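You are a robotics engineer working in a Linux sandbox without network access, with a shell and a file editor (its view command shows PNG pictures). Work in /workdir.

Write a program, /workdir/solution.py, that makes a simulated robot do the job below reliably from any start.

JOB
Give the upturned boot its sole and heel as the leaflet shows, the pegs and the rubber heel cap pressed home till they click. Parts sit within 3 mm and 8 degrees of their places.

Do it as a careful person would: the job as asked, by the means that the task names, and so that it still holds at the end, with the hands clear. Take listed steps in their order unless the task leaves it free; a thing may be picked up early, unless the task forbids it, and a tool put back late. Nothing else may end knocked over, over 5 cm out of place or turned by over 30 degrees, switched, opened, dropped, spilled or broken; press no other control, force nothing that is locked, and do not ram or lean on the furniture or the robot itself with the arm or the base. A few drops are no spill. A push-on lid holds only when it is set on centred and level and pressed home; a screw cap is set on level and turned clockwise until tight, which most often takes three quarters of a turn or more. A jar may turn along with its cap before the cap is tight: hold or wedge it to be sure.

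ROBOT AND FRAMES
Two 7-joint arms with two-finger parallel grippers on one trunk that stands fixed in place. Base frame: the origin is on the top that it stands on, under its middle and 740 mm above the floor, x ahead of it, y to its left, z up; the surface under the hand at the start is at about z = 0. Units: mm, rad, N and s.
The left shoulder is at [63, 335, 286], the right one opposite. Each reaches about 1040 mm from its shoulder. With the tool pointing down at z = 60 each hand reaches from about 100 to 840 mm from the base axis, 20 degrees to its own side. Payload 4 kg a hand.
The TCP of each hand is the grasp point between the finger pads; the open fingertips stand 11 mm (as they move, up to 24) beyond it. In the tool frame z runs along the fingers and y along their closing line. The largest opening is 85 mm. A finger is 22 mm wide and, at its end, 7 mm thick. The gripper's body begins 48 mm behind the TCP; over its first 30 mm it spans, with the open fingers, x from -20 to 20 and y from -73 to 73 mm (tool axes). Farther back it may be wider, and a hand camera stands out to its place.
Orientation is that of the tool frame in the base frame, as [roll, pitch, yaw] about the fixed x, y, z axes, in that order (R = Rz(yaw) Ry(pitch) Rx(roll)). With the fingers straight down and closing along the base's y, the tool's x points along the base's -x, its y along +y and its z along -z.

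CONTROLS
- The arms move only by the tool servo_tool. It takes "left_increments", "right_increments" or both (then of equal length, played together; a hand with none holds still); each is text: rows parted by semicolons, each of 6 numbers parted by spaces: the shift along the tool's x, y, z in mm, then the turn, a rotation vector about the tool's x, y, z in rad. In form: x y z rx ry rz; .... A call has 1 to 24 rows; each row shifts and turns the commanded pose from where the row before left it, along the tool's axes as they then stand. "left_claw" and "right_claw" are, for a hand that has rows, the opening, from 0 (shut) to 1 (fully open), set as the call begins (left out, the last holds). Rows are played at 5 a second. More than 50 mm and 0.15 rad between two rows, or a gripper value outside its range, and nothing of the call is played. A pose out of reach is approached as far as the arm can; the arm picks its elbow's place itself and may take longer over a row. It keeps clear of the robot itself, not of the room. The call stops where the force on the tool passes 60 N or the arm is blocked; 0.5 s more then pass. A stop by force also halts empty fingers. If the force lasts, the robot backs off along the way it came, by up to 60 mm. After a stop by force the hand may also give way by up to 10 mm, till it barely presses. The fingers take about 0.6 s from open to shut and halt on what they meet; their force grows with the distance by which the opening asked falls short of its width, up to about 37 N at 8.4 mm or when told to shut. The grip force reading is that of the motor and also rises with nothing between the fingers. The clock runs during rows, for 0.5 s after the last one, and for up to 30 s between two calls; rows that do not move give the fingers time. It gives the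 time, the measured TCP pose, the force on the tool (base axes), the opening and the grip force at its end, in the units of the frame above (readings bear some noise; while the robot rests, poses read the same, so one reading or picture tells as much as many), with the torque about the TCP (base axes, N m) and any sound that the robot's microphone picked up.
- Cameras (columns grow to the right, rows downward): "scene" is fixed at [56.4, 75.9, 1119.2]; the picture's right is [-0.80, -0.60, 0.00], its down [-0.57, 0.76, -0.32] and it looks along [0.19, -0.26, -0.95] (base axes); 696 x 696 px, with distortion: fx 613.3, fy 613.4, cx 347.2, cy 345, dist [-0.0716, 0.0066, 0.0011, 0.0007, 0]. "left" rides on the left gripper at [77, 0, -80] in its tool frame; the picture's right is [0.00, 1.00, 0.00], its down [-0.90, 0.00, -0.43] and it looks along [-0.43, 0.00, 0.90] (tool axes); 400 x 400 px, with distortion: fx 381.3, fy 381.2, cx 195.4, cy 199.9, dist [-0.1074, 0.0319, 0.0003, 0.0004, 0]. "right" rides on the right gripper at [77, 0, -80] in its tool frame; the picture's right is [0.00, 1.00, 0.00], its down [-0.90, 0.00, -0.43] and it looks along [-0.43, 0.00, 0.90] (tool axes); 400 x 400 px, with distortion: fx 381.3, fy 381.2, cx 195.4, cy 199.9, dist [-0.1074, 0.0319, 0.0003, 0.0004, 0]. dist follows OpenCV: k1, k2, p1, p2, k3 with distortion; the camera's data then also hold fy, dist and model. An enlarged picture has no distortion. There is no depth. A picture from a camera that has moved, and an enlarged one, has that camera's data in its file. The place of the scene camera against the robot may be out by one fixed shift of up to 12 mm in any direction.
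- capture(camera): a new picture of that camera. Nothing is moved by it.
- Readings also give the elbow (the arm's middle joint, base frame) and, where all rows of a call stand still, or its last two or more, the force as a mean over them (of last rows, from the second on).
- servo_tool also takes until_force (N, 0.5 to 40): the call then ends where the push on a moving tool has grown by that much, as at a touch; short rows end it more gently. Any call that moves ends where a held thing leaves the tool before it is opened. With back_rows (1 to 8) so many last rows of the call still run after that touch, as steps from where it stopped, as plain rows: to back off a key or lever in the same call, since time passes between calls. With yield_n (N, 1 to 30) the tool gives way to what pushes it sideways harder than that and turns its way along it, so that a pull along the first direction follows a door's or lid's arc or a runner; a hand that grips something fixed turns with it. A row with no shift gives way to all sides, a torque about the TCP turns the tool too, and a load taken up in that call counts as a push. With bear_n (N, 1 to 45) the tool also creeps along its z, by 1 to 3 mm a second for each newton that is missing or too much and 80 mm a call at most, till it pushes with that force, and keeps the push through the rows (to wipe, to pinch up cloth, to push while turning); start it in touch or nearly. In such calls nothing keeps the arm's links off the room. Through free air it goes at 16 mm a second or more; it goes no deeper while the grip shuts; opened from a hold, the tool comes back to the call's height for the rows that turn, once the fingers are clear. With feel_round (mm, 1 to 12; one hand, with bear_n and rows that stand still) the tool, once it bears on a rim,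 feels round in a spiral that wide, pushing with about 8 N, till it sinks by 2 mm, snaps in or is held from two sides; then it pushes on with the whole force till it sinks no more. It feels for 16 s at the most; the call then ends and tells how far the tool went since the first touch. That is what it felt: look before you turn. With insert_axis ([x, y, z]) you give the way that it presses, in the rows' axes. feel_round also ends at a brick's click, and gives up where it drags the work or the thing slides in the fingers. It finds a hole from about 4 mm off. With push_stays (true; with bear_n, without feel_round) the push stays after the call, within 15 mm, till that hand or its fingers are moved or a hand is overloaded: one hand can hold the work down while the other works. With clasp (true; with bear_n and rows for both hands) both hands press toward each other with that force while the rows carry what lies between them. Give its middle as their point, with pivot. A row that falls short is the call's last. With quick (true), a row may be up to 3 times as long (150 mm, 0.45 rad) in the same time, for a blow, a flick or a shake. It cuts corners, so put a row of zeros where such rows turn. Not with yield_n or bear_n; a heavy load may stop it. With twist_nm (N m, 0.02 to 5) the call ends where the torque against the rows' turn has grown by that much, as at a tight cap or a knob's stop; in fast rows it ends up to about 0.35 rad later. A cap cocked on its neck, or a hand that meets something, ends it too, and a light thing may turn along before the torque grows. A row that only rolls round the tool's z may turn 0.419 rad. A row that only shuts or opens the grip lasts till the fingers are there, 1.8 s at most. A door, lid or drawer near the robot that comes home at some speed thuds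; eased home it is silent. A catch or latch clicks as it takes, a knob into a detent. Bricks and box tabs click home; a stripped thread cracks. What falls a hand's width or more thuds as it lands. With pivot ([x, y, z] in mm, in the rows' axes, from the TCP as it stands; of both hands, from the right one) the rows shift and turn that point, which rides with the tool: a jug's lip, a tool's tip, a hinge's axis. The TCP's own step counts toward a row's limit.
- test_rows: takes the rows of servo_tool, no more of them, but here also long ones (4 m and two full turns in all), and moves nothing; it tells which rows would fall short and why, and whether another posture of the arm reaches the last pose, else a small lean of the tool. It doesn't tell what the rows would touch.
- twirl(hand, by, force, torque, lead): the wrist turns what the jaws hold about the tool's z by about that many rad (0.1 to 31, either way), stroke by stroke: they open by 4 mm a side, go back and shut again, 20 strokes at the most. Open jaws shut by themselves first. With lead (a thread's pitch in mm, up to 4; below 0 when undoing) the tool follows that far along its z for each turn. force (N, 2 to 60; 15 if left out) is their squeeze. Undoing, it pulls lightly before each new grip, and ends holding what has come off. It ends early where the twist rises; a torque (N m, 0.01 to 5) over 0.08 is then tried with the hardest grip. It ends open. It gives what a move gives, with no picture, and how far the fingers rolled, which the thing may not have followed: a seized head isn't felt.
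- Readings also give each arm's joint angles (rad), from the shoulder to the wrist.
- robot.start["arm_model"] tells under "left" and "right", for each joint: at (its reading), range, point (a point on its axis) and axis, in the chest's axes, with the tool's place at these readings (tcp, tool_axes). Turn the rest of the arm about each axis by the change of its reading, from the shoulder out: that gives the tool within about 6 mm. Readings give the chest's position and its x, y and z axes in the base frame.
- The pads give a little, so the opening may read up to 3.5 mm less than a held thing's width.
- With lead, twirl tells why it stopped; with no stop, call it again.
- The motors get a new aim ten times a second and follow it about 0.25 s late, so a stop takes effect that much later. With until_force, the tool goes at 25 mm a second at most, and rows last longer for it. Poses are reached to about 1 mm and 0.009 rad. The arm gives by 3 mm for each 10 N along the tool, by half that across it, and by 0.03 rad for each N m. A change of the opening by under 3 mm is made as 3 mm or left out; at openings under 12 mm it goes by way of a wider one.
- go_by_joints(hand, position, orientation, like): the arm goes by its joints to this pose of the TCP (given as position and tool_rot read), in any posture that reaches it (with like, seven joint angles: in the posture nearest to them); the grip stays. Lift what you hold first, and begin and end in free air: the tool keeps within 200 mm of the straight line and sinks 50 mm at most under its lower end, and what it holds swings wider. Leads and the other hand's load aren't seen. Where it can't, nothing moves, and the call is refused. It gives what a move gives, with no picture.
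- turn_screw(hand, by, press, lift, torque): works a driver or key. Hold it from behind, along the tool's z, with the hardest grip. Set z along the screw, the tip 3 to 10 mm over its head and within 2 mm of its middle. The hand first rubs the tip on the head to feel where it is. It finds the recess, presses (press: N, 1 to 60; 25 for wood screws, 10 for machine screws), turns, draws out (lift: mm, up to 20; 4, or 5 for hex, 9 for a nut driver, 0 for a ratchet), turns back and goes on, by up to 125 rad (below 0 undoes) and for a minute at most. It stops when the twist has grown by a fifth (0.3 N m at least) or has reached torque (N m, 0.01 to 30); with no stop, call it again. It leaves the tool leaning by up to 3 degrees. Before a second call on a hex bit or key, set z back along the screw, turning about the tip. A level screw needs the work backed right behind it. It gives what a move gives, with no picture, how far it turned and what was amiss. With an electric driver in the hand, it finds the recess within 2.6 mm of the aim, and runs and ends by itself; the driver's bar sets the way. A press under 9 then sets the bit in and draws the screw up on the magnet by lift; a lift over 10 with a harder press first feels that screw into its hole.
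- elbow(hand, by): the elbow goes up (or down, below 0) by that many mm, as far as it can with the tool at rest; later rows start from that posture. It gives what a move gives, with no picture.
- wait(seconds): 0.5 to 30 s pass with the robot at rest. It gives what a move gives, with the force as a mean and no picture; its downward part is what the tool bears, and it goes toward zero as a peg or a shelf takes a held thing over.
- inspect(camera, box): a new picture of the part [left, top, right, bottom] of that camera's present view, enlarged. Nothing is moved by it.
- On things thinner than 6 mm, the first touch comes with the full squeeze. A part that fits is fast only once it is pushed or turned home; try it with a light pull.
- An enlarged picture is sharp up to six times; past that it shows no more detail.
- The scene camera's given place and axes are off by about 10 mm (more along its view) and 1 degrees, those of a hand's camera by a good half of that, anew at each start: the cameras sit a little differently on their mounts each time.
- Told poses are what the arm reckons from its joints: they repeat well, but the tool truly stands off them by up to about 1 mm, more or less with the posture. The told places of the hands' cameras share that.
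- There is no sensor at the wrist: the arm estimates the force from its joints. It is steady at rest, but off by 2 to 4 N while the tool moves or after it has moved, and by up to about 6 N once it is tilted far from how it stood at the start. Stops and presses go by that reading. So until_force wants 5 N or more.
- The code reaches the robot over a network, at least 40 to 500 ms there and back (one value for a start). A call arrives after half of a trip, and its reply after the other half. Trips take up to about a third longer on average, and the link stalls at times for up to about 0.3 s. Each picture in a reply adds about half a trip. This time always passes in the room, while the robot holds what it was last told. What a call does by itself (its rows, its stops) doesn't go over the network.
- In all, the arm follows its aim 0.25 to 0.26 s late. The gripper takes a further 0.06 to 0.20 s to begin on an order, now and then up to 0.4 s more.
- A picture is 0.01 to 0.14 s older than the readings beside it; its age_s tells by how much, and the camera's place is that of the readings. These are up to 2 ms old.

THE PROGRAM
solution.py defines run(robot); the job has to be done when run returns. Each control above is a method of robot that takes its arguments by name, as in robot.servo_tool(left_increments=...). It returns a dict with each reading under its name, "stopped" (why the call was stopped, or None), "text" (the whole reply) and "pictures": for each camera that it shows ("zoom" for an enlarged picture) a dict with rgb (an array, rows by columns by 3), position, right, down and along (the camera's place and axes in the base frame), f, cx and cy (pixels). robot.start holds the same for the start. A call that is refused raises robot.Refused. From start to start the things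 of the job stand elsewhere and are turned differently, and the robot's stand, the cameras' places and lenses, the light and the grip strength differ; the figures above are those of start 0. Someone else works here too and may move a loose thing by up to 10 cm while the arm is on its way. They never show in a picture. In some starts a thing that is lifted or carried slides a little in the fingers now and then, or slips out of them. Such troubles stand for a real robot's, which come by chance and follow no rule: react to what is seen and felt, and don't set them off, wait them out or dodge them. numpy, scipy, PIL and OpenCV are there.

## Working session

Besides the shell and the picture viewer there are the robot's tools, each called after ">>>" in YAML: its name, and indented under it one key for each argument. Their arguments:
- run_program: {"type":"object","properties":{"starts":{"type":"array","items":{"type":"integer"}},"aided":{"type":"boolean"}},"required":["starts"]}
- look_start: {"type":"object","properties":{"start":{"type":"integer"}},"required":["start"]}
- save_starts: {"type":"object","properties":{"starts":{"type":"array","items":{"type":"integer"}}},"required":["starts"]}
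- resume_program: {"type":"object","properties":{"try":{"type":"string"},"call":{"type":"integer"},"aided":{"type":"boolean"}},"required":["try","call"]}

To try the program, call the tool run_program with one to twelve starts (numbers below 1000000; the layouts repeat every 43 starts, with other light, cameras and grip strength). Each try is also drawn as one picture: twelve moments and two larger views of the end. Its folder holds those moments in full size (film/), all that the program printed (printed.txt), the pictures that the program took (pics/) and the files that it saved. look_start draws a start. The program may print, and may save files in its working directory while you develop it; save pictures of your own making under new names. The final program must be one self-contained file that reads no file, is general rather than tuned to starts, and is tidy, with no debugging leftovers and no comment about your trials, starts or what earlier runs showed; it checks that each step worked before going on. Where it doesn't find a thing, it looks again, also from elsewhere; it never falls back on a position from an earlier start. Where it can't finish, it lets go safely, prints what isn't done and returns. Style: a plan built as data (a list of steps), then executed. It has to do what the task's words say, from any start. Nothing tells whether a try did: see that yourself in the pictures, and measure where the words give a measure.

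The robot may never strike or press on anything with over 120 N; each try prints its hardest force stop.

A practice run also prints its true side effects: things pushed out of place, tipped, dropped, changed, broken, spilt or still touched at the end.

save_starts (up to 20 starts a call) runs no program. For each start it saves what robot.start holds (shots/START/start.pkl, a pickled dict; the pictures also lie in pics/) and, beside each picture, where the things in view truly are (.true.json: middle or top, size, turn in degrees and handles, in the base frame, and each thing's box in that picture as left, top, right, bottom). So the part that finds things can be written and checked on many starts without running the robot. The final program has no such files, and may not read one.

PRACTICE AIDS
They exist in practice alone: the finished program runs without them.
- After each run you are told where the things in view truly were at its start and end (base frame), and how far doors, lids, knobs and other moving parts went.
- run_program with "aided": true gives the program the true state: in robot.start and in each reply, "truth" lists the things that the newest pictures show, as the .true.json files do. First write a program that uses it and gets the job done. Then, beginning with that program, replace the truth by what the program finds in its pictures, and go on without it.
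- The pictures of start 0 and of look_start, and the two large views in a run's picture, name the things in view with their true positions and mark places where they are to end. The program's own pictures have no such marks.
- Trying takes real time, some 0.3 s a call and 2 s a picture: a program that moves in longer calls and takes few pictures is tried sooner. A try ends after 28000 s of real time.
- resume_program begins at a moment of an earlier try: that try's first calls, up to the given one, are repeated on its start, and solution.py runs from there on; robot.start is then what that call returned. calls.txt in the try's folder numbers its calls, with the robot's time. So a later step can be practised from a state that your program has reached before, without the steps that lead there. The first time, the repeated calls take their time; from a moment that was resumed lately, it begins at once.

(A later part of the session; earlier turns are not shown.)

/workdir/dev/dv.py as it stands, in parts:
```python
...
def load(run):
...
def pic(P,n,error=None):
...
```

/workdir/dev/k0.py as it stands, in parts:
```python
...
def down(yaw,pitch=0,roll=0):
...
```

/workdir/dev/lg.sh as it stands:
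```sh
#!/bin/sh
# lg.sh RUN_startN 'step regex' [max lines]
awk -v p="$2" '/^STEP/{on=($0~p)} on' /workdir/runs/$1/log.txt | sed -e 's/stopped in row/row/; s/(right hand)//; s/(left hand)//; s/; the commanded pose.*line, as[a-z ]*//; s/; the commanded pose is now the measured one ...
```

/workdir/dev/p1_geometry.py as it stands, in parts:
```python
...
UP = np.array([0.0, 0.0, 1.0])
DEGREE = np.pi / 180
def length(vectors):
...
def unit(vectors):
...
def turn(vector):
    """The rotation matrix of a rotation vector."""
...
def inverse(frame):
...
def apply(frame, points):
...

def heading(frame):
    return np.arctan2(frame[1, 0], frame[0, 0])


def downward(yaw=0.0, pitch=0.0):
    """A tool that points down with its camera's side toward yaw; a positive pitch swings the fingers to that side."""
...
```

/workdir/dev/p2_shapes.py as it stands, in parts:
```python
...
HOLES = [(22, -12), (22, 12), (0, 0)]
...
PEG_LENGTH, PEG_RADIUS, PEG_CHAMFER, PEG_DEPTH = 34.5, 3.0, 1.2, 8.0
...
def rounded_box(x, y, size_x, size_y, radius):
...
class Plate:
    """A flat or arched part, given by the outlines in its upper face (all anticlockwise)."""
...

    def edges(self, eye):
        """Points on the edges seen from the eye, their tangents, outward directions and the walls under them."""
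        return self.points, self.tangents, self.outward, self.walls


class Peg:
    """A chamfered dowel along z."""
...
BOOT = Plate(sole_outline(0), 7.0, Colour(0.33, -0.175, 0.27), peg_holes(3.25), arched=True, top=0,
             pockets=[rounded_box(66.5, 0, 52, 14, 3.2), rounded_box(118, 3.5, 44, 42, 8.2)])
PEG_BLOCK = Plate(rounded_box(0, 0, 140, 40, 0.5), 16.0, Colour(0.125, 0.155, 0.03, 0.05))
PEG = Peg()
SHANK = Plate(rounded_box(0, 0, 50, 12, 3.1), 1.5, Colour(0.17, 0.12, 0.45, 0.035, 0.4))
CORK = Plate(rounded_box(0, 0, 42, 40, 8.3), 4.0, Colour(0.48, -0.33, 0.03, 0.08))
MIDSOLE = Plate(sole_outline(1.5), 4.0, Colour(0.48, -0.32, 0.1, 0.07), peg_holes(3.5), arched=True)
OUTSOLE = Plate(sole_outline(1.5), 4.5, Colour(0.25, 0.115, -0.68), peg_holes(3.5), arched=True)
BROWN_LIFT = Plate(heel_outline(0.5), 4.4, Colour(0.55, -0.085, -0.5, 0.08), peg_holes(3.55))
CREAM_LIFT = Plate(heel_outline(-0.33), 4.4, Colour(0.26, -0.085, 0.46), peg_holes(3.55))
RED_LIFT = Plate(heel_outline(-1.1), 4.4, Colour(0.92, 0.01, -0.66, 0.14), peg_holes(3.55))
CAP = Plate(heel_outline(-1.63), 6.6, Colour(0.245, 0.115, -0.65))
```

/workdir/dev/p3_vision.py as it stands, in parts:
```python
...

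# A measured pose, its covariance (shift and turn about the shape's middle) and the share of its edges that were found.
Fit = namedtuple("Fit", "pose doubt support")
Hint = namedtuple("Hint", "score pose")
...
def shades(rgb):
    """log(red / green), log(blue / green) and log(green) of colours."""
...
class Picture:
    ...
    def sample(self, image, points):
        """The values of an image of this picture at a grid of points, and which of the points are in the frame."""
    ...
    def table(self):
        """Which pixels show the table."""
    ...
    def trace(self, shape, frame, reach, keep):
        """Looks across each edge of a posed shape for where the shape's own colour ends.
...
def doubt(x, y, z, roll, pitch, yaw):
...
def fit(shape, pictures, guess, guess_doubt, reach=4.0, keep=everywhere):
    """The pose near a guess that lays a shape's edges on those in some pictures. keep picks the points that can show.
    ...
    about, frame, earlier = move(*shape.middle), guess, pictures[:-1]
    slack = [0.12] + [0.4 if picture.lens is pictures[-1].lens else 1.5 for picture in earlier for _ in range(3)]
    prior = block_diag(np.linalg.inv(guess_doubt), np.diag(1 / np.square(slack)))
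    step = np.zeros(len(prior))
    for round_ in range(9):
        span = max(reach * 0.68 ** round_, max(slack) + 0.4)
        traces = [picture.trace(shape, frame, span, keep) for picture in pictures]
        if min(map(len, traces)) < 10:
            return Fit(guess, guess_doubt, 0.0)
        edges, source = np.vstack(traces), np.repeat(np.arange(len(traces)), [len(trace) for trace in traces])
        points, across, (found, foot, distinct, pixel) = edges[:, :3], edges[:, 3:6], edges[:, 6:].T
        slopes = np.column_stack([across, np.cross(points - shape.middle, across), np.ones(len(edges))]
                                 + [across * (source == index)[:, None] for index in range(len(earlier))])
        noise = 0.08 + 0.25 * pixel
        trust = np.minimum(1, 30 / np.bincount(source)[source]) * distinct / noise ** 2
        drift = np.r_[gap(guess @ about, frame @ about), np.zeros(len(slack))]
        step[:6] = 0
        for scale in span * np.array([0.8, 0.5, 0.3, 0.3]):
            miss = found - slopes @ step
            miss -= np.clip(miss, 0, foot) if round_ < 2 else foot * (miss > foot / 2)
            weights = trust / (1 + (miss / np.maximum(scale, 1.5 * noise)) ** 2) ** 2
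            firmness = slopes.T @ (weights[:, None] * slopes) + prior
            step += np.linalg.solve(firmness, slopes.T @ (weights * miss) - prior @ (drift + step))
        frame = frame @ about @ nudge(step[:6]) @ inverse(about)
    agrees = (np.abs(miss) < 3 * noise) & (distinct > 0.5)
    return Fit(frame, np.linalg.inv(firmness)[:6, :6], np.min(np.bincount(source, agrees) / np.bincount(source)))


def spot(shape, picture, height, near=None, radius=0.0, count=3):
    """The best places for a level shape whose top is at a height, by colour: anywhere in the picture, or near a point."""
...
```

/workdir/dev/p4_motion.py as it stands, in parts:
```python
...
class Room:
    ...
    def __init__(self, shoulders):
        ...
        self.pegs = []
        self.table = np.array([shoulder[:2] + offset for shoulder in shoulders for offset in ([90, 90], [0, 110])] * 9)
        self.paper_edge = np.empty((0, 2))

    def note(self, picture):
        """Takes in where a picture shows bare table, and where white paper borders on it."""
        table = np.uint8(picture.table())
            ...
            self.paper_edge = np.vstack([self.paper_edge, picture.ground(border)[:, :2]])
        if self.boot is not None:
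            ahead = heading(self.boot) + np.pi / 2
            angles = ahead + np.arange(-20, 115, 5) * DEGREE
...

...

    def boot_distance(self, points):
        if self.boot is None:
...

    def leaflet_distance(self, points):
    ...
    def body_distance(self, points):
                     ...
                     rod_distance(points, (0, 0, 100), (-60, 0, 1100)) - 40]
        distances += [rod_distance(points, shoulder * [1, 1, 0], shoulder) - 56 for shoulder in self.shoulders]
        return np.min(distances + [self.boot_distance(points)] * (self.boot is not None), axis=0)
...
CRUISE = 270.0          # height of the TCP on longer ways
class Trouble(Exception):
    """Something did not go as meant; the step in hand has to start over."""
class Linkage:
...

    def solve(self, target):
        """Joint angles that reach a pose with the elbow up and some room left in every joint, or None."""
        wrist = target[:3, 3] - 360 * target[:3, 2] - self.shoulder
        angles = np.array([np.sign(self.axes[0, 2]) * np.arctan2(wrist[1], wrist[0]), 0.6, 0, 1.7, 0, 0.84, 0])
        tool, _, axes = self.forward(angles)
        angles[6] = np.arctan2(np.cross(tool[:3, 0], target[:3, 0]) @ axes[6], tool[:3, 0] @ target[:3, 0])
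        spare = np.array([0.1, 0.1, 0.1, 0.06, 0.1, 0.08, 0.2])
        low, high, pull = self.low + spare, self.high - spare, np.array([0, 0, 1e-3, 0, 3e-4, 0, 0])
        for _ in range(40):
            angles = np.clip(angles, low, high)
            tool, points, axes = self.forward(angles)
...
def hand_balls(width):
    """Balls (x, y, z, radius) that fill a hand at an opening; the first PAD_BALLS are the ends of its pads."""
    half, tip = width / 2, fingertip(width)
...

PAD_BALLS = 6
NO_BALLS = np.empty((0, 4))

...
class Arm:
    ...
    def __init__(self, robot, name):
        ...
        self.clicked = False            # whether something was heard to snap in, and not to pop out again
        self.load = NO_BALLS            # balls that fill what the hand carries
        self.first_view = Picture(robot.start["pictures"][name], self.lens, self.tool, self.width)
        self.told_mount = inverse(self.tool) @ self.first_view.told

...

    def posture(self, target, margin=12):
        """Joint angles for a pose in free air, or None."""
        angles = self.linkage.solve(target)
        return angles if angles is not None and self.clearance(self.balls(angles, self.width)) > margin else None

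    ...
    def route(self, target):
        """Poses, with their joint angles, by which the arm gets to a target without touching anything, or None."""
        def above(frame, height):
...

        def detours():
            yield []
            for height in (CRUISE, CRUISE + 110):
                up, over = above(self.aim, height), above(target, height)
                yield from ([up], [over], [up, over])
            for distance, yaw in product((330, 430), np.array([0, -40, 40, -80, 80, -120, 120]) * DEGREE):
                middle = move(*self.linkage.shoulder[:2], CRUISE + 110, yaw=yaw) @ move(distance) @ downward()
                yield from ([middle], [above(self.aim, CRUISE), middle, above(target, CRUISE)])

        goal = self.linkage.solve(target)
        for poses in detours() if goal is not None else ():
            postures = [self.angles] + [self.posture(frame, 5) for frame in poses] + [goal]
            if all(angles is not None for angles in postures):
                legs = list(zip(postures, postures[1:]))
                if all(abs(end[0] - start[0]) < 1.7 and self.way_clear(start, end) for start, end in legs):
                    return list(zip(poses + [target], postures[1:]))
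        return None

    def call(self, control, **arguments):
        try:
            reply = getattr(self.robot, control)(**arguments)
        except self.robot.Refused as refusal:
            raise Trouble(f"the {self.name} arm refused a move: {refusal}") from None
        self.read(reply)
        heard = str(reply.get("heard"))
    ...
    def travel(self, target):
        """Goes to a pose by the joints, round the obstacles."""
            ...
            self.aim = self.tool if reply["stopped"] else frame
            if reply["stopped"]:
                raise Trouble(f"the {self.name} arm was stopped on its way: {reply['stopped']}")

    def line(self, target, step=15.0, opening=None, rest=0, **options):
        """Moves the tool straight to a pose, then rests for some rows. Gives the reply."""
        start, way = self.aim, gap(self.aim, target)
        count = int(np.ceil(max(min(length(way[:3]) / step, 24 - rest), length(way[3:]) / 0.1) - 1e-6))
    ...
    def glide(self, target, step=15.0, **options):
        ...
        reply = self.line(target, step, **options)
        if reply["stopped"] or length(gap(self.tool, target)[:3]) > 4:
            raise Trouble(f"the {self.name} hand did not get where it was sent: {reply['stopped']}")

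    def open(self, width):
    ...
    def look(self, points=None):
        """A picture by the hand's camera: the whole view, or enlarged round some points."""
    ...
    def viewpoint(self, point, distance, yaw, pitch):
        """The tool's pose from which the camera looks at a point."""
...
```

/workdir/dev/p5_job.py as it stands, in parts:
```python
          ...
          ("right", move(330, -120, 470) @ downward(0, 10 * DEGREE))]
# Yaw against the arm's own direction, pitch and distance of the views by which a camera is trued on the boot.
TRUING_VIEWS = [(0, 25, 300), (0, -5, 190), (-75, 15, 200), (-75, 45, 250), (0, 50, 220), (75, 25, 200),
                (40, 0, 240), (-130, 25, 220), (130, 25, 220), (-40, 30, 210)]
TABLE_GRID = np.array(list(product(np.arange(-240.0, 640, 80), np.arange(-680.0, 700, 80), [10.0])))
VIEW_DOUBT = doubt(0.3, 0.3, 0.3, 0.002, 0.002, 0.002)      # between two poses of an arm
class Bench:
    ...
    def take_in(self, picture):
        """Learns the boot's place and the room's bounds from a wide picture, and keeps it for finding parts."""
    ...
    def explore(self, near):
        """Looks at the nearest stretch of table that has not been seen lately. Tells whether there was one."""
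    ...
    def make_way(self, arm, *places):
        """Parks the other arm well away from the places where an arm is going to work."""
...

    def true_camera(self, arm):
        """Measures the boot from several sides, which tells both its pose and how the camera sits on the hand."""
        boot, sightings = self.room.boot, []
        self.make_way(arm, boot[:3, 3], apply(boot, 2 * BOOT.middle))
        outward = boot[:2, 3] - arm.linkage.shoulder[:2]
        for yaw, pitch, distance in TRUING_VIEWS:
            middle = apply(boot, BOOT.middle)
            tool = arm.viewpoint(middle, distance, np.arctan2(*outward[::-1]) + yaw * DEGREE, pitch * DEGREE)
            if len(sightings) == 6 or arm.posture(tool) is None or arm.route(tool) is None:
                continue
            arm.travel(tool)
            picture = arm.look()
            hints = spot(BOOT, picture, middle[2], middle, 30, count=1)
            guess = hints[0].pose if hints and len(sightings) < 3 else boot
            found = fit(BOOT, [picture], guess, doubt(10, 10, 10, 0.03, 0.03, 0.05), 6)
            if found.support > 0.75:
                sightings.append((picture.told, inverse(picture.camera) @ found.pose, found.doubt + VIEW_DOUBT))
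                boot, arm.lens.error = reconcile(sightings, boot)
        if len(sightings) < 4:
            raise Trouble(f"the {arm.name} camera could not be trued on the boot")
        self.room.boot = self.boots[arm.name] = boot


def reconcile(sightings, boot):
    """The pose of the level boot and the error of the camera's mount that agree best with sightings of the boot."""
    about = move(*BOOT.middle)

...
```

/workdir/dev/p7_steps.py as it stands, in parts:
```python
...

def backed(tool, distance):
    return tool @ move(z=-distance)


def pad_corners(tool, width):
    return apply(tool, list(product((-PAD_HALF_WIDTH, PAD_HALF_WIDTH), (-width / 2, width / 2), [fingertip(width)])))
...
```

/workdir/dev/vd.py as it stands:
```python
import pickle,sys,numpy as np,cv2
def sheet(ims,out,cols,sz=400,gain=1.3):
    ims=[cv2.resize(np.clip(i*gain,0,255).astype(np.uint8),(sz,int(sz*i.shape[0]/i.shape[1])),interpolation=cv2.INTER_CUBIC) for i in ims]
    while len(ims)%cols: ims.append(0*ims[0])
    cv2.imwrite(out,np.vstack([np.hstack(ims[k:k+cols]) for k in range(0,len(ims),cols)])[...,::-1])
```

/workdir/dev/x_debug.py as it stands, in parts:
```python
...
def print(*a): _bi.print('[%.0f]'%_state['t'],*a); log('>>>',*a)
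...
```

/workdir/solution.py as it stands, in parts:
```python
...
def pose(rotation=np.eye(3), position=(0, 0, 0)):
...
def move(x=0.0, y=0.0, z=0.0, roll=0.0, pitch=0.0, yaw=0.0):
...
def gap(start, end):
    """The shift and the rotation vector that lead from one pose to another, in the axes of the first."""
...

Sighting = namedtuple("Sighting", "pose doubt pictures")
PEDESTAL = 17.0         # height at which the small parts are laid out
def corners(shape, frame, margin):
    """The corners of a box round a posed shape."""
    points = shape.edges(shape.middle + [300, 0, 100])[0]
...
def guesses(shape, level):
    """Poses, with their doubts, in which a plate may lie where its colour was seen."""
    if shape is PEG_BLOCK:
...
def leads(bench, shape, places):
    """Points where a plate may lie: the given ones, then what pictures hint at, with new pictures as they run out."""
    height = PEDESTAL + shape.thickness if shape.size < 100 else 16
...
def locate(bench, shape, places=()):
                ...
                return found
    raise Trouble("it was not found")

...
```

View /workdir/pics/a.png

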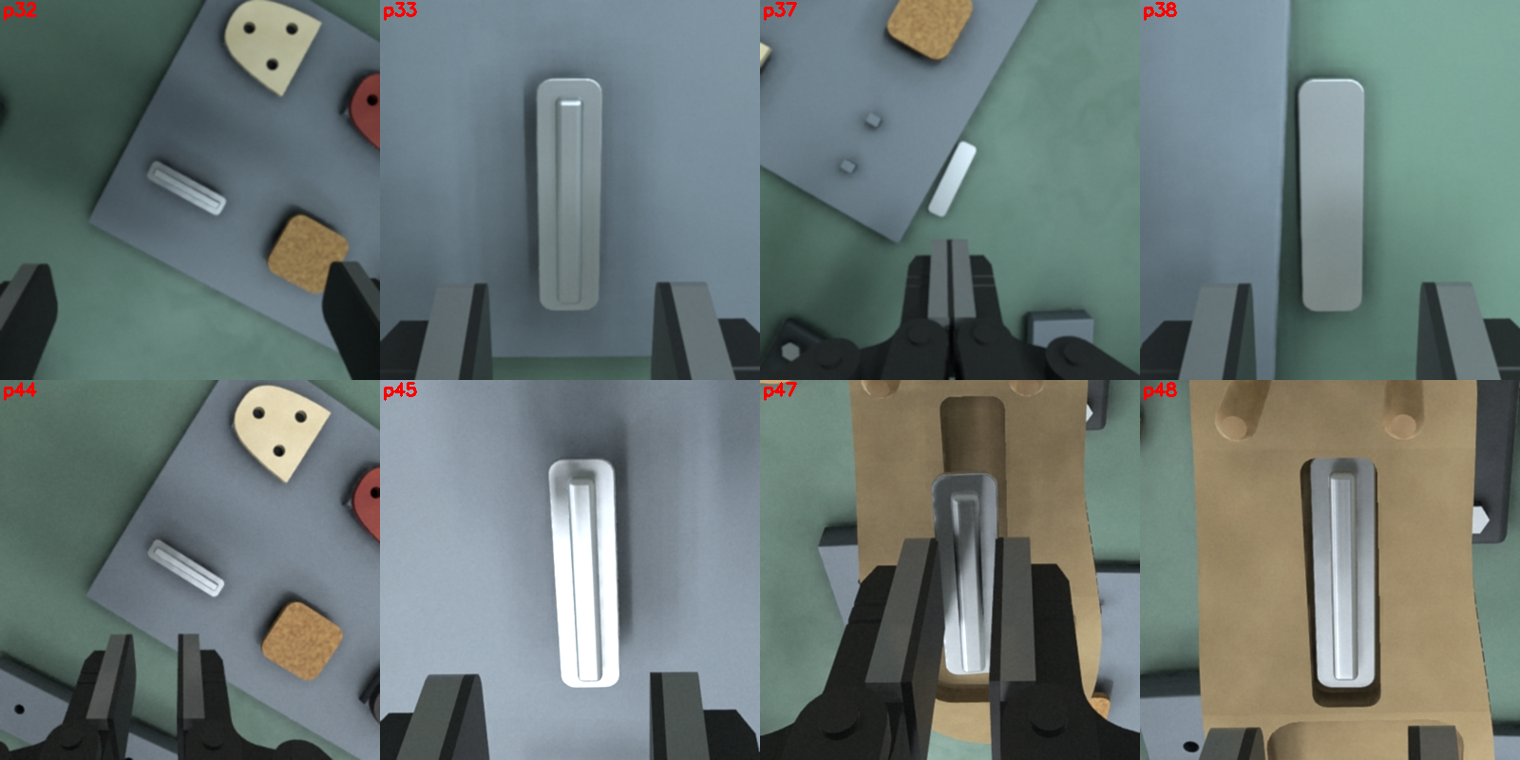

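```bash
cd /workdir && tail -4 runs/022_start17/log.txt | cut -c1-100; grep -B3 -m1 ">>>" runs/022_start17/log.txt | cut -c1-170; tail -3 runs/022_start17/calls.txt | cut -c1-400; grep " l travel" runs/022_start17/log.txt | tail -1 | cut -c1-100; dev/lg.sh 017_start13 'peg' 200 170 | grep -B3 ">>>" | head -40; cat > dev/t4.py <<'EOF'
from lib import *
from dv import load,pic
def over(s): return Plate(s.outline[::-1]*[1,-1],s.thickness,s.colour,[h[::-1]*[1,-1] for h in s.holes],arched=-s.arched)
P,F=load('017_start17')
for name,n,g,gd,f,e,r in F:
    if ('LIFT' in name or name=='CAP') and len(n)==2:
        s=globals()[name]; ps=[pic(P,k,x) for k,x in zip(n,e)]
        out=[]
        for sh in (s,over(s)):
            a=fit(sh,ps,f[0],doubt(1,1,1,.02,.02,.02),2); t=ps[-1].trace(sh,a.pose,1,everywhere); m=t[:,6]; m=m-t[:,7]*(m>t[:,7]/2); m-=np.median(m)
            out+=[a.support,np.sqrt(np.mean(np.minimum(m**2,.25)))]
        print(name,np.array(out))
EOF
cd dev; python3 t4.py
```

```text
    raise Trouble(f"the {self.name} arm refused a move: {refusal}") from None
<run_path>.Trouble: the right arm refused a move: it found no way there; nothing moved

>>> pictures 73 real 168
  r travel t348 #156 [310.9 106.3 230.5] err [-0.22  0.13  0.25  0.1   0.21  0.11] w85.3 F[-1.  1. -1.]   
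   fit68 BOOT p[72] (316.18 126.33 141.96 | -0.08 -0.16 -89.86) sup 1.00 moved [ 0.37 -0.04 -0.65 -0.08 -0.16  0.06]
  r travel t348 #157 [315.1  70.4 273.6] err [ 14.63 -28.16  46.6    0.13  35.21   0.08] w85.3 F[-1.  1. -1.]   
>>> ol); p=arm.look()
155 341.4 s capture
156 348.0 s go_by_joints
157 348.1 s capture
  l travel t236 #104 [389.2 520.  660. ] err [ 0.18  0.4  -0.37  0.11  0.22 -0.02] w85.3 F[ 1. -1.  
 fit20 PEG_BLOCK p[22] (86.53 -196.59 -0.08 | 0.00 0.04 106.05) sup 1.00 moved [ 2.11 0.13 -0.08 0. 0.04 -1.95]
 grip left (0.00 -0.00 45.10 | -180.00 0.00 -165.00) cost 0.0
 l travel t156 #55 [ 86.5 -196.5 94. ] err [-294.94 -531.69 -285.97 -0.26 0.14 -58.83] w13.9 F[ 0. -2. -2.] 
>>> peg 2: the left arm refused a move: it found no way there; nothing moved
--
 fit28 PEG p[29] (97.70 -234.83 3.81 | 0.14 -0.02 105.98) sup 1.00 moved [-0.2 -0.18 -0.15 0.13 -0.03 0. ]
 l line t203 #79 [ 105.9 -234.7 70.2] err [-0.15 0.03 0.01 0.09 0.17 -0.11] w18.0 F[-1. -0. 0.] {'until_force': 15.0} 
 l line t205 #80 [ 102.1 -234.7 48.5] err [ -0.11 0.03 -21.79 0.09 0.23 -0.11] w18.0 F[-1. -0. 0.] {'until_force': 8.0} 
>>> peg 3: the fingers met something on their way down
BROWN_LIFT [1.   0.06 0.99 0.11]
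CREAM_LIFT [1.   0.07 0.99 0.11]
RED_LIFT [1.   0.06 0.99 0.11]
CAP [0.92 0.07 0.95 0.1 ]
```

```bash
cd /workdir && cat > dev/x_exp.py <<'EOF'


def run(robot):
    s=robot.start
    tool=pose(Rotation.from_euler("xyz", s["left_tool_rot"]).as_matrix(), s["left_position"])
    print(s['left_position'],s['left_tool_rot'],s['left_joint angles'],s['left_elbow'],s['right_elbow'],s['right_position'])
    for d in ((0,0,-22),(30,0,-22),(0,30,-22),(0,60,-22),(-16,38,0),(-16,38,-22),(0,-20,20),(0,-40,100),(0,-40,200),(-40,60,50)):
        w=gap(tool,move(*d)@tool)
        r=robot.test_rows(left_increments=' '.join('%.4f'%v for v in w))
        print(d,r['text'][:330].replace('\n',' '))
    print({k:v for k,v in r.items() if k!='text'})
EOF
cat dev/p[0-8]_*.py dev/x_exp.py > solution.py
```

```text
(no output)
```

>>> resume_program:
  try: "017_start13"
  call: 79

```text
start 13: the program ran to its end; ended at 204 s after 10 calls; force stops 0; side effects: none; picture: runs/023_start13/film.png
truly, at the start (base frame, mm): leather midsole middle [143.0, 114.0, 7.0], turned 12.0 degrees; rubber outsole middle [370.0, 113.0, 14.0], turned 51.0 degrees; brown heel lift middle [411.0, -382.0, 19.0], turned -86.0 degrees; cream heel lift middle [399.0, -213.0, 19.0], turned -86.0 degrees; red heel lift middle [405.0, -298.0, 19.0], turned -86.0 degrees; steel shank middle [300.0, -220.0, 19.0], turned -86.0 degrees; cork filler middle [306.0, -305.0, 19.0], turned -86.0 degrees; beech peg middle [76.0, -158.0, 21.0], turned -74.0 degrees; beech peg middle [86.0, -197.0, 21.0], turned -74.0 degrees; beech peg middle [97.0, -235.0, 21.0], turned -74.0 degrees; rubber heel cap middle [311.0, -390.0, 21.0], turned -86.0 degrees; leaflet middle [591.0, 88.0, 133.0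], turned -90.0 degrees; heel board middle [351.0, -302.0, 9.0], turned -86.0 degrees; spindle middle [346.0, -856.0, 24.0], turned -90.0 degrees
truly, at the end (base frame, mm): leather midsole middle [143.0, 114.0, 7.0], turned 12.0 degrees; rubber outsole middle [370.0, 113.0, 14.0], turned 51.0 degrees; brown heel lift middle [411.0, -382.0, 19.0], turned -86.0 degrees; cream heel lift middle [399.0, -213.0, 19.0], turned -86.0 degrees; red heel lift middle [405.0, -298.0, 19.0], turned -86.0 degrees; steel shank middle [300.0, -220.0, 19.0], turned -86.0 degrees; cork filler middle [306.0, -305.0, 19.0], turned -86.0 degrees; beech peg middle [98.0, -234.0, 21.0], turned -74.0 degrees; rubber heel cap middle [311.0, -390.0, 21.0], turned -86.0 degrees; peg block middle [87.0, -196.0, 8.0], turned -74.0 degrees; heel board middle [351.0, -302.0, 9.0], turned -86.0 degrees
[105.8, -234.6, 70.2] [3.14, 0.173, 0.017] [1.381, 0.859, -0.026, 1.344, -0.183, 0.972, -1.309] [126.3, 17.9, 560.9] [-1.1, -355.1, 700.8] [427.0, -231.1, 660.2]
(0, 0, -22) every row is in reach
(30, 0, -22) every row is in reach
(0, 30, -22) every row is in reach
(0, 60, -22) every row is in reach
(-16, 38, 0) every row is in reach
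(-16, 38, -22) every row is in reach
(0, -20, 20) left hand would fall short: row 1 (row 1: the arm would meet the robot's body; short by 28.0 mm and 0.0 rad; no clear posture reaches the last pose from here; it does with the tool turned by [-0.262, 0.0, 0.052] rad about the base axes)
(0, -40, 100) left hand would fall short: row 1 (row 1: the arm would meet the robot's body; short by 108.0 mm and 0.0 rad; no clear posture reaches the last pose from here)
(0, -40, 200) left hand would fall short: row 1 (row 1: the arm would meet the robot's body; short by 204.0 mm and 0.0 rad; no clear posture reaches the last pose from here)
(-40, 60, 50) every row is in reach
{'stopped': None, 'every row is in reach': '', 'pictures': {}}
```

```bash
cd /workdir && cat > dev/t5.py <<'EOF'
from lib import *
from dv import load,pic
def relief(picture, frame, start, end):
    grid=np.array([[(x,y,0) for x in np.linspace(start[0],end[0],30)] for y in np.linspace(start[1],end[1],60)])
    profile=picture.sample(np.ascontiguousarray(picture.shades[...,2]),apply(frame,grid))[0].mean(1)
    s=np.linspace(-1,1,60)
    return np.std(profile-np.polyval(np.polyfit(s,profile,2),s))
for run in ('017_start17','017_start5','017_start13','016_start17','015_start17'):
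  try: P,F=load(run)
  except Exception: continue
  for name,n,g,gd,f,e,*r in F:
    if name=='SHANK' and f[2]>.8: print(run,n,name,'z%.0f'%f[0][2,3],'%.4f'%relief(pic(P,n[-1],e[-1]),f[0]@move(z=2.5),(-15,-4.3),(15,4.3)))
    if name=='CAP' and f[2]>.8: print(run,n,name,'%.4f'%relief(pic(P,n[-1],e[-1]),f[0]@move(z=6.6),(20.5,-18),(23.5,18)))
    if name=='OUTSOLE' and f[2]>.8 and run=='017_start17': print(run,n,name,'%.4f'%relief(pic(P,n[-1],e[-1]),f[0]@move(z=4.5),(20.5,-18),(23.5,18)))
EOF
cd dev; python3 t5.py; grep -h "CAP p" ../runs/017_start17/log.txt | cut -c1-120
```

```text
017_start17 [44] SHANK z16 0.0826
017_start17 [44, 45] SHANK z16 0.1782
017_start17 [46] SHANK z66 0.2359
017_start17 [47] SHANK z169 0.2034
017_start17 [48] SHANK z141 0.1253
017_start17 [68] OUTSOLE 0.3014
017_start17 [68, 69] OUTSOLE 0.4707
017_start17 [70] OUTSOLE 0.1637
017_start17 [71] OUTSOLE 0.1793
017_start17 [72] OUTSOLE 0.1951
017_start17 [88] CAP 0.0095
017_start17 [88, 89] CAP 0.0256
017_start17 [90] CAP 0.0985
017_start17 [91] CAP 0.0307
017_start17 [92] CAP 0.0265
017_start17 [93] CAP 0.0287
017_start17 [94] CAP 0.0155
017_start5 [32] SHANK z16 0.0681
017_start5 [32, 33] SHANK z16 0.0546
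017_start5 [34] SHANK z67 0.1501
017_start5 [37] SHANK z2 0.0012
017_start5 [37, 38] SHANK z2 0.0010
017_start5 [39] SHANK z1 0.0010
017_start5 [39, 40] SHANK z2 0.0016
017_start5 [41] SHANK z1 0.0010
017_start5 [41, 42] SHANK z2 0.0012
017_start5 [43] SHANK z2 0.0012
017_start5 [43, 44] SHANK z2 0.0047
017_start5 [45] SHANK z2 0.0024
017_start5 [45, 46] SHANK z2 0.0012
017_start5 [47] SHANK z1 0.0014
017_start5 [47, 48] SHANK z2 0.0014
017_start5 [49] SHANK z1 0.0010
017_start5 [49, 50] SHANK z1 0.0010
017_start13 [35] SHANK z15 0.1456
017_start13 [35, 36] SHANK z16 0.1399
017_start13 [37] SHANK z66 0.1690
017_start13 [38] SHANK z169 0.2381
017_start13 [39] SHANK z142 0.1249
   fit94 CAP p[88] (365.38 -321.05 15.83 | -0.00 0.09 -92.84) sup 0.95 moved [-0.57 -0.41 -1.19 -0.    0.09 -2.84]
   fit95 CAP p[88, 89] (365.66 -321.61 16.16 | -0.05 0.27 -92.89) sup 0.92 moved [ 0.56  0.3   0.29 -0.04  0.18 -0.06]
   fit96 CAP p[90] (364.61 -321.03 65.42 | -1.49 -0.48 -92.25) sup 0.91 moved [-0.99 -0.99 -0.37 -1.44 -0.76  0.64]
   fit97 CAP p[91] (315.36 127.44 188.58 | -0.68 -0.49 -89.55) sup 0.95 moved [-0.25 -0.33 -0.62 -0.69 -0.57  0.46]
   fit98 CAP p[92] (309.51 131.22 197.71 | 1.26 1.15 -91.83) sup 0.95 moved [ 0.41 -0.2   0.35  1.3   0.96 -0.65]
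   fit99 CAP p[93] (317.04 127.29 189.72 | -0.37 0.35 -90.42) sup 0.98 moved [-0.11  0.49 -0.02 -0.12  0.39 -0.43]
   fit100 CAP p[94] (316.45 127.05 165.43 | 0.14 0.44 -91.06) sup 0.97 moved [-0.18 -0.54  0.97  0.14  0.44 -0.88]
```

```bash
cd /workdir && mkdir -p dev/old1 && cp dev/p*.py dev/old1/ && python3 - <<'EOF'
import re
def sub(f,a,b,n=1):
    s=open(f).read(); assert s.count(a)>=1,(f,a); open(f,'w').write(s.replace(a,b,n))
f='dev/p2_shapes.py'
sub(f,'''    def edges(self, eye):
        """Points on the edges seen from the eye''','''    def reshaped(self, factor):
        """The part with its width scaled by a factor; -1 turns it over."""
        sign = int(np.sign(factor))
        outline, *holes = [loop[::sign] * [1, factor] for loop in [self.outline, *self.holes]]
        return Plate(outline, self.thickness, self.colour, holes, arched=sign * self.arched)

    def edges(self, eye):
        """Points on the edges seen from the eye''')
sub(f,'''PEG = Peg()
''','''PEG = Peg()
LYING = move(-PEG_LENGTH / 2, 0, PEG_RADIUS, pitch=np.pi / 2)       # a peg's pose when it lies on the origin
# How a loose peg looks from above, lying and standing, with its pose in that outline's frame.
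PEG_OUTLINES = [(Plate(rounded_box(0, 0, PEG_LENGTH, 6, 1), PEG_RADIUS, PEG.colour), LYING),
                (Plate(rounded_box(0, 0, 7, 7, 3.5), 25.0, PEG.colour), move())]
''')
f='dev/p3_vision.py'
sub(f,'''# A measured pose, its covariance (shift and turn about the shape's middle) and the share of its edges that were found.
Fit = namedtuple("Fit", "pose doubt support")''','''# A measured pose, its covariance (shift and turn about the shape's middle), the share of the shape's edges that were
# found, and how far they lie off in the last picture.
Fit = namedtuple("Fit", "pose doubt support misfit")''')
sub(f,"return Fit(guess, guess_doubt, 0.0)","return Fit(guess, guess_doubt, 0.0, np.inf)")
sub(f,'''    return Fit(frame, np.linalg.inv(firmness)[:6, :6], np.min(np.bincount(source, agrees) / np.bincount(source)))
''','''    return Fit(frame, np.linalg.inv(firmness)[:6, :6], np.min(np.bincount(source, agrees) / np.bincount(source)),
               np.minimum(np.abs(miss), 0.4)[source == len(earlier)].mean())


def relief(picture, frame, half_length, half_width):
    """How uneven the brightness is across a strip round the origin of a frame."""
    across = np.linspace(-1, 1, 60)
    strip = [[(x, y * half_width, 0) for x in np.linspace(-half_length, half_length, 30)] for y in across]
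    profile = picture.sample(picture.shades, apply(frame, strip))[0][..., 2].mean(1)
    return np.std(profile - np.polyval(np.polyfit(across, profile, 2), across))
''')
f='dev/p4_motion.py'
sub(f,'''        self.paper_edge = np.empty((0, 2))

''','''        self.paper_edge = np.empty((0, 2))
        self.space = None

''')
sub(f,'''        if self.boot is not None:
            ahead =''','''        cells = np.uint8(np.histogram2d(*self.table.T, [np.arange(-900, 901, 10)] * 2)[0] > 0)
        self.space = 10 * cv2.distanceTransform(cv2.morphologyEx(cells, cv2.MORPH_CLOSE, np.ones((3, 3))), cv2.DIST_L2, 3)
        if self.boot is not None:
            ahead =''')
sub(f,'''    def boot_distance(self, points):''','''    def free_space(self, points):
        """How far the bare table reaches round the places under some points."""
        cells = np.clip((points[..., :2] + 900) // 10, 0, len(self.space) - 1).astype(int)
        return self.space[cells[..., 0], cells[..., 1]]

    def boot_distance(self, points):''')
sub(f,"shoulder * [1, 1, 0], shoulder) - 56 for","shoulder * [1, 1, 0], shoulder) - 76 for")
sub(f,'''        low, high, pull = self.low + spare, self.high - spare, np.array([0, 0, 1e-3, 0, 3e-4, 0, 0])
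''','''        low, high, pull = self.low + spare, self.high - spare, np.array([0, 0, 1e-3, 0, 3e-4, 0, 0])
        low[3] = 0.25
''')
sub(f,'''"""Balls (x, y, z, radius) that fill a hand at an opening; the first PAD_BALLS are the ends of its pads."""''','''"""Balls (x, y, z, radius) that fill a hand at an opening: the ends of its pads, its fingers, then its body."""''')
sub(f,"PAD_BALLS = 6\n","PAD_BALLS, FINGER_BALLS = 6, 18\n")
sub(f,'''        self.load = NO_BALLS            # balls that fill what the hand carries
''','''        self.load = NO_BALLS            # balls that fill what the hand carries
        self.barred = []                # joint angles that the arm has failed to reach
''')
sub(f,'''    def posture(self, target, margin=12):
        """Joint angles for a pose in free air, or None."""
        angles = self.linkage.solve(target)
''','''    def solve(self, target):
        angles = self.linkage.solve(target)
        return None if angles is None or any(np.abs(angles - other).max() < 0.15 for other in self.barred) else angles

    def posture(self, target, margin=12):
        """Joint angles for a pose in free air, or None."""
        angles = self.solve(target)
''')
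s=open(f).read()
a=s.index('        def detours():'); b=s.index('        for poses in detours()')
s=s[:a]+'''        def detours():
            yield []
            for height in (CRUISE, CRUISE + 110):
                up, over = above(self.aim, height), above(target, height)
                yield from ([up], [over], [up, over])
            entries = [[], [above(target, CRUISE)], [backed(target, 100), above(backed(target, 100), CRUISE)]]
            exits = [backed(self.aim, 100)]
            if self.room.boot is not None:
                away = unit((self.aim[:3, 3] - apply(self.room.boot, BOOT.middle)) * [1, 1, 0])
                exits += [move(*distance * turn(yaw * UP) @ away) @ self.aim
                          for distance, yaw in product((60, 120), (0, 0.8, -0.8))]
            for entry, exit_ in product(entries, exits):
                yield from ([exit_] + entry, [exit_, above(exit_, CRUISE)] + entry[::-1], [above(self.aim, CRUISE)] + entry[::-1])
            for distance, yaw in product((330, 430), np.array([0, -40, 40, -80, 80, -120, 120]) * DEGREE):
                middle = move(*self.linkage.shoulder[:2], CRUISE + 110, yaw=yaw) @ move(distance) @ downward()
                yield from ([middle], [above(self.aim, CRUISE), middle, above(target, CRUISE)])

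        goal = self.solve(target)
'''+s[b:]
open(f,'w').write(s)
sub(f,"yield from ([exit_] + entry, [exit_, above(exit_, CRUISE)] + entry[::-1], [above(self.aim, CRUISE)] + entry[::-1])",
"yield [exit_, above(exit_, CRUISE)] + entry\n            yield [above(self.aim, CRUISE)] + entries[-1]")
sub(f,"[backed(target, 100), above(backed(target, 100), CRUISE)]]","[above(backed(target, 100), CRUISE), backed(target, 100)]]")
sub(f,'''        except self.robot.Refused as refusal:
''','''        except self.robot.Refused as refusal:
            self.barred += [np.array(arguments["like"])] if "like" in arguments else []
''')
sub(f,'''        if reply["stopped"] or length(gap(self.tool, target)[:3]) > 4:
            raise Trouble(f"the {self.name} hand did not get where it was sent: {reply['stopped']}")
''','''        if reply["stopped"]:
            raise Trouble(f"the {self.name} hand was stopped on its way: {reply['stopped']}")
        if length(gap(self.tool, target)[:3]) > 5:
            self.barred.append(self.angles)
            raise Trouble(f"the {self.name} hand did not get where it was sent")
''')
sub('dev/p1_geometry.py','''def heading(frame):''','''def backed(tool, distance):
    return tool @ move(z=-distance)


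def heading(frame):''')
f='dev/p5_job.py'
sub(f,'''# Yaw against the arm's own direction, pitch and distance of the views by which a camera is trued on the boot.
TRUING_VIEWS = [(0, 25, 300), (0, -5, 190), (-75, 15, 200), (-75, 45, 250), (0, 50, 220), (75, 25, 200),
                (40, 0, 240), (-130, 25, 220), (130, 25, 220), (-40, 30, 210)]
''','''# Yaw against the arm's own direction, pitch and distance of the views by which a camera is trued on the boot: three of
# the far ones first, then the near ones, which are like those at work.
FAR_VIEWS = [(0, 25, 300), (0, -5, 220), (-75, 45, 240), (0, 50, 240), (75, 25, 220), (-40, 30, 240), (40, 0, 240)]
NEAR_VIEWS = [(-140, 0, 150), (-90, 25, 160), (-45, 0, 145), (0, 30, 160), (45, 0, 145), (90, 25, 160), (140, 0, 150)]
''')
s=open(f).read()
a=s.index('    def true_camera'); b=s.index('def reconcile')
s=s[:a]+'''    def true_camera(self, arm):
        """Measures the boot from several sides, which tells both its pose and how the camera sits on the hand."""
        boot, sightings = self.room.boot, []
        self.make_way(arm, boot[:3, 3], apply(boot, 2 * BOOT.middle))
        outward = np.arctan2(*(boot[:2, 3] - arm.linkage.shoulder[:2])[::-1])
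        for view in FAR_VIEWS + NEAR_VIEWS:
            near, (yaw, pitch, distance) = view in NEAR_VIEWS, view
            middle = apply(boot, (40, 0, 0) if near else BOOT.middle)
            tool = arm.viewpoint(middle, distance, outward + yaw * DEGREE, pitch * DEGREE)
            if near != (len(sightings) >= 3) or arm.posture(tool) is None or arm.route(tool) is None:
                continue
            arm.travel(tool)
            picture = arm.look()
            hints = [] if near else spot(BOOT, picture, middle[2], middle, 30, count=1)
            guess, spread = hints[0].pose if hints else boot, 3 if near else 10
            found = fit(BOOT, [picture], guess, doubt(spread, spread, spread, 0.03, 0.03, 0.05), 4 if near else 6)
            if found.support > 0.75:
                sightings.append((picture.told, inverse(picture.camera) @ found.pose, found.doubt + VIEW_DOUBT))
                boot, arm.lens.error = reconcile(sightings, boot)
                self.room.boot = boot
        if len(sightings) < 5:
            raise Trouble(f"the {arm.name} camera could not be trued on the boot")
        self.boots[arm.name] = boot


'''+s[b:]
open(f,'w').write(s)
EOF
cat > dev/p6_parts.py <<'EOF'


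# ----------------------------------------------------------------------------------------------------- finding parts

# shape is the part as it shows; side is 1 where it lies right way up and -1 where it lies upside down.
Sighting = namedtuple("Sighting", "shape side pose doubt pictures")
PEDESTAL = 17.0         # height at which the small parts are laid out


def corners(shape, frame, margin):
    """The corners of a box round a posed shape."""
    points = shape.edges(shape.middle + [300, 0, 100])[0]
    return apply(frame, list(product(*zip(points.min(0) - margin, points.max(0) + margin))))


def tilted(shape, frame, **angles):
    return frame @ move(*shape.middle, **angles) @ move(*-shape.middle)


def guesses(shape, level):
    """Poses, with their doubts, in which a plate may lie where its colour was seen."""
    if shape is PEG_BLOCK:
        yield level, doubt(5, 5, 0.3, 0.005, 0.005, 0.1)
    elif shape.arched:
        for pitch, yaw in product((0, -0.3, 0.3), (0, np.pi)):
            yield tilted(shape, level, yaw=yaw, pitch=pitch), doubt(10, 10, 15, 0.25, 0.25, 0.1)
    else:
        yield level, doubt(5, 5, 10, 0.01, 0.01, 0.1)
        for roll, pitch in ((0, 0), (0.3, 0), (-0.3, 0), (0, 0.3), (0, -0.3)):
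            yield tilted(shape, level, roll=roll, pitch=pitch), doubt(5, 5, 10, 0.2, 0.2, 0.2)


def readings(shape, picture, point, radius):
    """The ways in which a loose part may lie near a point, by the colours in a picture."""
    if shape is PEG:
        for (outline, placing), spread in zip(PEG_OUTLINES, (doubt(8, 4, 4, 0.1, 0.05, 0.01), doubt(4, 4, 5, 0.01, 0.01, 0.01))):
            for hint in spot(outline, picture, point[2] + outline.top - 10, point, radius):
                yield from [Sighting(PEG, 1, hint.pose @ placing, spread, [])] * (hint.score > 0.3)
    else:
        for side in (1, -1) if shape.arched else (1,):
            model = shape if side > 0 else shape.reshaped(side)
            for hint in spot(model, picture, point[2], point, radius, count=2):
                if hint.score > 0.3:
                    yield from (Sighting(model, side, *guess, []) for guess in guesses(model, hint.pose))


def recognise(shape, picture, point, radius):
    """The reading of a picture that its edges bear out best, or None."""
    best, support = None, 0.7
    for reading in readings(shape, picture, point, radius):
        found = fit(reading.shape, [picture], reading.pose, reading.doubt, 3 + shape.size / 30)
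        if found.support > support:
            best, support = reading._replace(pose=found.pose), found.support + 0.03
        if found.support > 0.9:
            break
    return best


def examine(bench, arm, shape, point):
    """Looks for a loose part near a point, and measures it in an enlarged picture. Gives the sighting or None."""
    rough = recognise(shape, bench.take_in(arm.look()), point, 50 if point[2] < 100 else 90)
    if rough is None:
        return None
    picture = arm.look(corners(rough.shape, rough.pose, 10))
    spread = rough.doubt + doubt(0, 0, 0, 0.02, 0.02, 0)
    found = fit(rough.shape, [picture], rough.pose, spread, 3)
    return rough._replace(pose=found.pose, doubt=spread, pictures=[picture]) if found.support > 0.6 else None


def with_side(found):
    """The sighting of a small plate that has tumbled, with the side that it shows: the shank's back has no rib, the
    cap's has holes, and a lift's outline is not quite the same on both sides."""
    shape, picture = found.shape, found.pictures[-1]
    if shape is SHANK:
        over = relief(picture, found.pose @ move(z=2.5), 15, 4.3) < 0.02
    elif shape is CAP:
        over = relief(picture, found.pose @ move(HOLES[0][0], 0, CAP.top), 1.5, 18) > 0.07
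    elif shape in (BROWN_LIFT, CREAM_LIFT, RED_LIFT):
        right, wrong = (fit(model, [picture], found.pose, found.doubt, 2).misfit for model in (shape, shape.reshaped(-1)))
        over = wrong < 0.85 * right
    else:
        over = False
    return found._replace(shape=shape.reshaped(-1), side=-1) if over else found


def leads(bench, shape, places):
    """Points where a plate may lie: the given ones, then what pictures hint at, with new pictures as they run out."""
    height = PEDESTAL + shape.thickness if 40 < shape.size < 100 else 12
    read, faint = [], []
    yield from places
    while True:
        unread = [picture for picture in bench.overviews if picture not in read]
        if unread:
            read.append(unread[-1])
            hints = [hint for hint in spot(shape, unread[-1], height) if hint.score > 0.35]
            faint = sorted(faint + [hint for hint in hints if hint.score <= 0.6], key=lambda hint: hint.score)[-4:]
            yield from (apply(hint.pose, shape.middle) for hint in hints if hint.score > 0.6)
        elif faint:
            yield apply(faint.pop().pose, shape.middle)
        elif not bench.explore(places[0] if places else bench.room.boot[:3, 3]):
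            return


def search(bench, shape, points):
    """Looks closely at one point after another until a loose part is found. Gives its sighting or None."""
    tried = []
    for point in points:
        if all(length(point - other) > 45 for other in tried) and bench.room.leaflet_distance(point[None])[0] > -25:
            tried.append(point)
            arm = bench.view(point, 190 + 0.55 * shape.size)
            found = arm and examine(bench, arm, shape, point)
            if found:
                return found
    return None


def above_block(points):
    return points[..., 2] > 14


def peg_in_block(bench):
    """The sighting of a peg that stands in the block, or None."""
    block = search(bench, PEG_BLOCK, leads(bench, PEG_BLOCK, []))
    if block is None:
        return None
    picture = block.pictures[-1]
    likeness = picture.likeness(PEG.colour)
    slots = [block.pose @ move(x, 0, 4.0) for x in (-40, 0, 40)]
    slots = [slot for slot in slots if picture.sample(likeness, apply(slot, PEG.inner[-8:, None]))[0].mean() > 0.25]
    slot = max(slots, key=lambda slot: length(slot[:3, 3] - bench.right.linkage.shoulder), default=None)
    return None if slot is None else Sighting(PEG, 1, slot, doubt(1, 1, 0.7, 0.015, 0.015, 0.01), [])


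def locate(bench, shape, places):
    """Finds a loose part, first at the places where it was last known to be."""
    if shape is PEG:
        found = (search(bench, PEG, places) or peg_in_block(bench)
                 or search(bench, PEG, leads(bench, PEG_OUTLINES[0][0], places)))
    else:
        found = search(bench, shape, leads(bench, shape, places))
    if found is None:
        raise Trouble("it was not found")
    return found
EOF
dev/lg.sh 017_start0 'peg' 300 170 | grep -B6 ">>>" | head -20; python3 dev/dv.py 017_start0 $(grep "PEG_BLOCK" runs/017_start0/log.txt | head -4 | sed 's/.*p\[\([0-9]*\)\].*/p\1/')
```

```text
 r line t172 #66 [333.6 -91.7 177.5] err [0. 0. 0. 0. 0. 0.] w14.8 F[ 0. 1. -1.] {'opening': 14.6} 
 r line t173 #67 [333.6 -91.7 222.5] err [-0.1 -0.07 0.44 -0. 0.06 -0. ] w14.8 F[-1. 1. -2.] 
 fit24 PEG p[26] (328.96 -96.26 134.52 | 0.07 -0.46 164.97) sup 0.88 moved [ 0.11 -0.22 -0.21 0.07 -0.46 0. ]
STEP peg 3
 r travel t177 #69 [ 257.1 -405.6 176. ] err [ 0.18 -0. -0.18 0.09 0.11 0.1 ] w14.8 F[ 1. 1. -2.] 
 fit25 PEG_BLOCK p[27] (216.31 -394.41 -0.18 | -0.12 0.06 101.62) sup 1.00 moved [ 1. 0.64 -0.18 -0.12 0.06 -0.38]
>>> peg 3: no peg is left in the block
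 r travel t179 #71 [ 257.7 -404.7 176. ] err [ 0.33 0.09 -0.08 0.09 0.11 0.05] w14.8 F[ 0. 1. -2.] 
 fit26 PEG_BLOCK p[28] (216.36 -394.15 -0.16 | -0.14 0.03 101.60) sup 0.99 moved [ 0.26 -0.08 -0.16 -0.14 0.03 -0.4 ]
>>> peg 3: no peg is left in the block
 r travel t181 #73 [ 257.7 -405.3 176. ] err [ 0.14 -0.43 -0.08 0.09 0.11 0.05] w14.8 F[ 0. 1. -2.] 
 fit27 PEG_BLOCK p[29] (216.28 -394.20 -0.17 | -0.12 0.04 101.61) sup 0.99 moved [ 0.75 -0.17 -0.17 -0.12 0.04 -0.39]
>>> peg 3: no peg is left in the block
 r travel t182 #75 [ 257.6 -404.8 176. ] err [ 0.31 -0.01 -0.08 0.09 0.11 0.05] w14.8 F[ 0. 1. -2.] 
 fit28 PEG_BLOCK p[30] (216.41 -394.18 -0.15 | -0.14 0.00 101.60) sup 0.98 moved [ 0.29 -0.26 -0.15 -0.14 0. -0.4 ]
>>> peg 3: no peg is left in the block
 r travel t184 #77 [ 257.9 -404.8 176. ] err [ 0.01 0.1 -0.08 0.09 0.11 0.05] w14.8 F[ 1. 1. -2.] 
 fit29 PEG_BLOCK p[31] (216.34 -394.23 -0.17 | -0.13 0.04 101.61) sup 0.99 moved [ 0.3 0.14 -0.17 -0.13 0.04 -0.39]
>>> peg 3: no peg is left in the block
--
```

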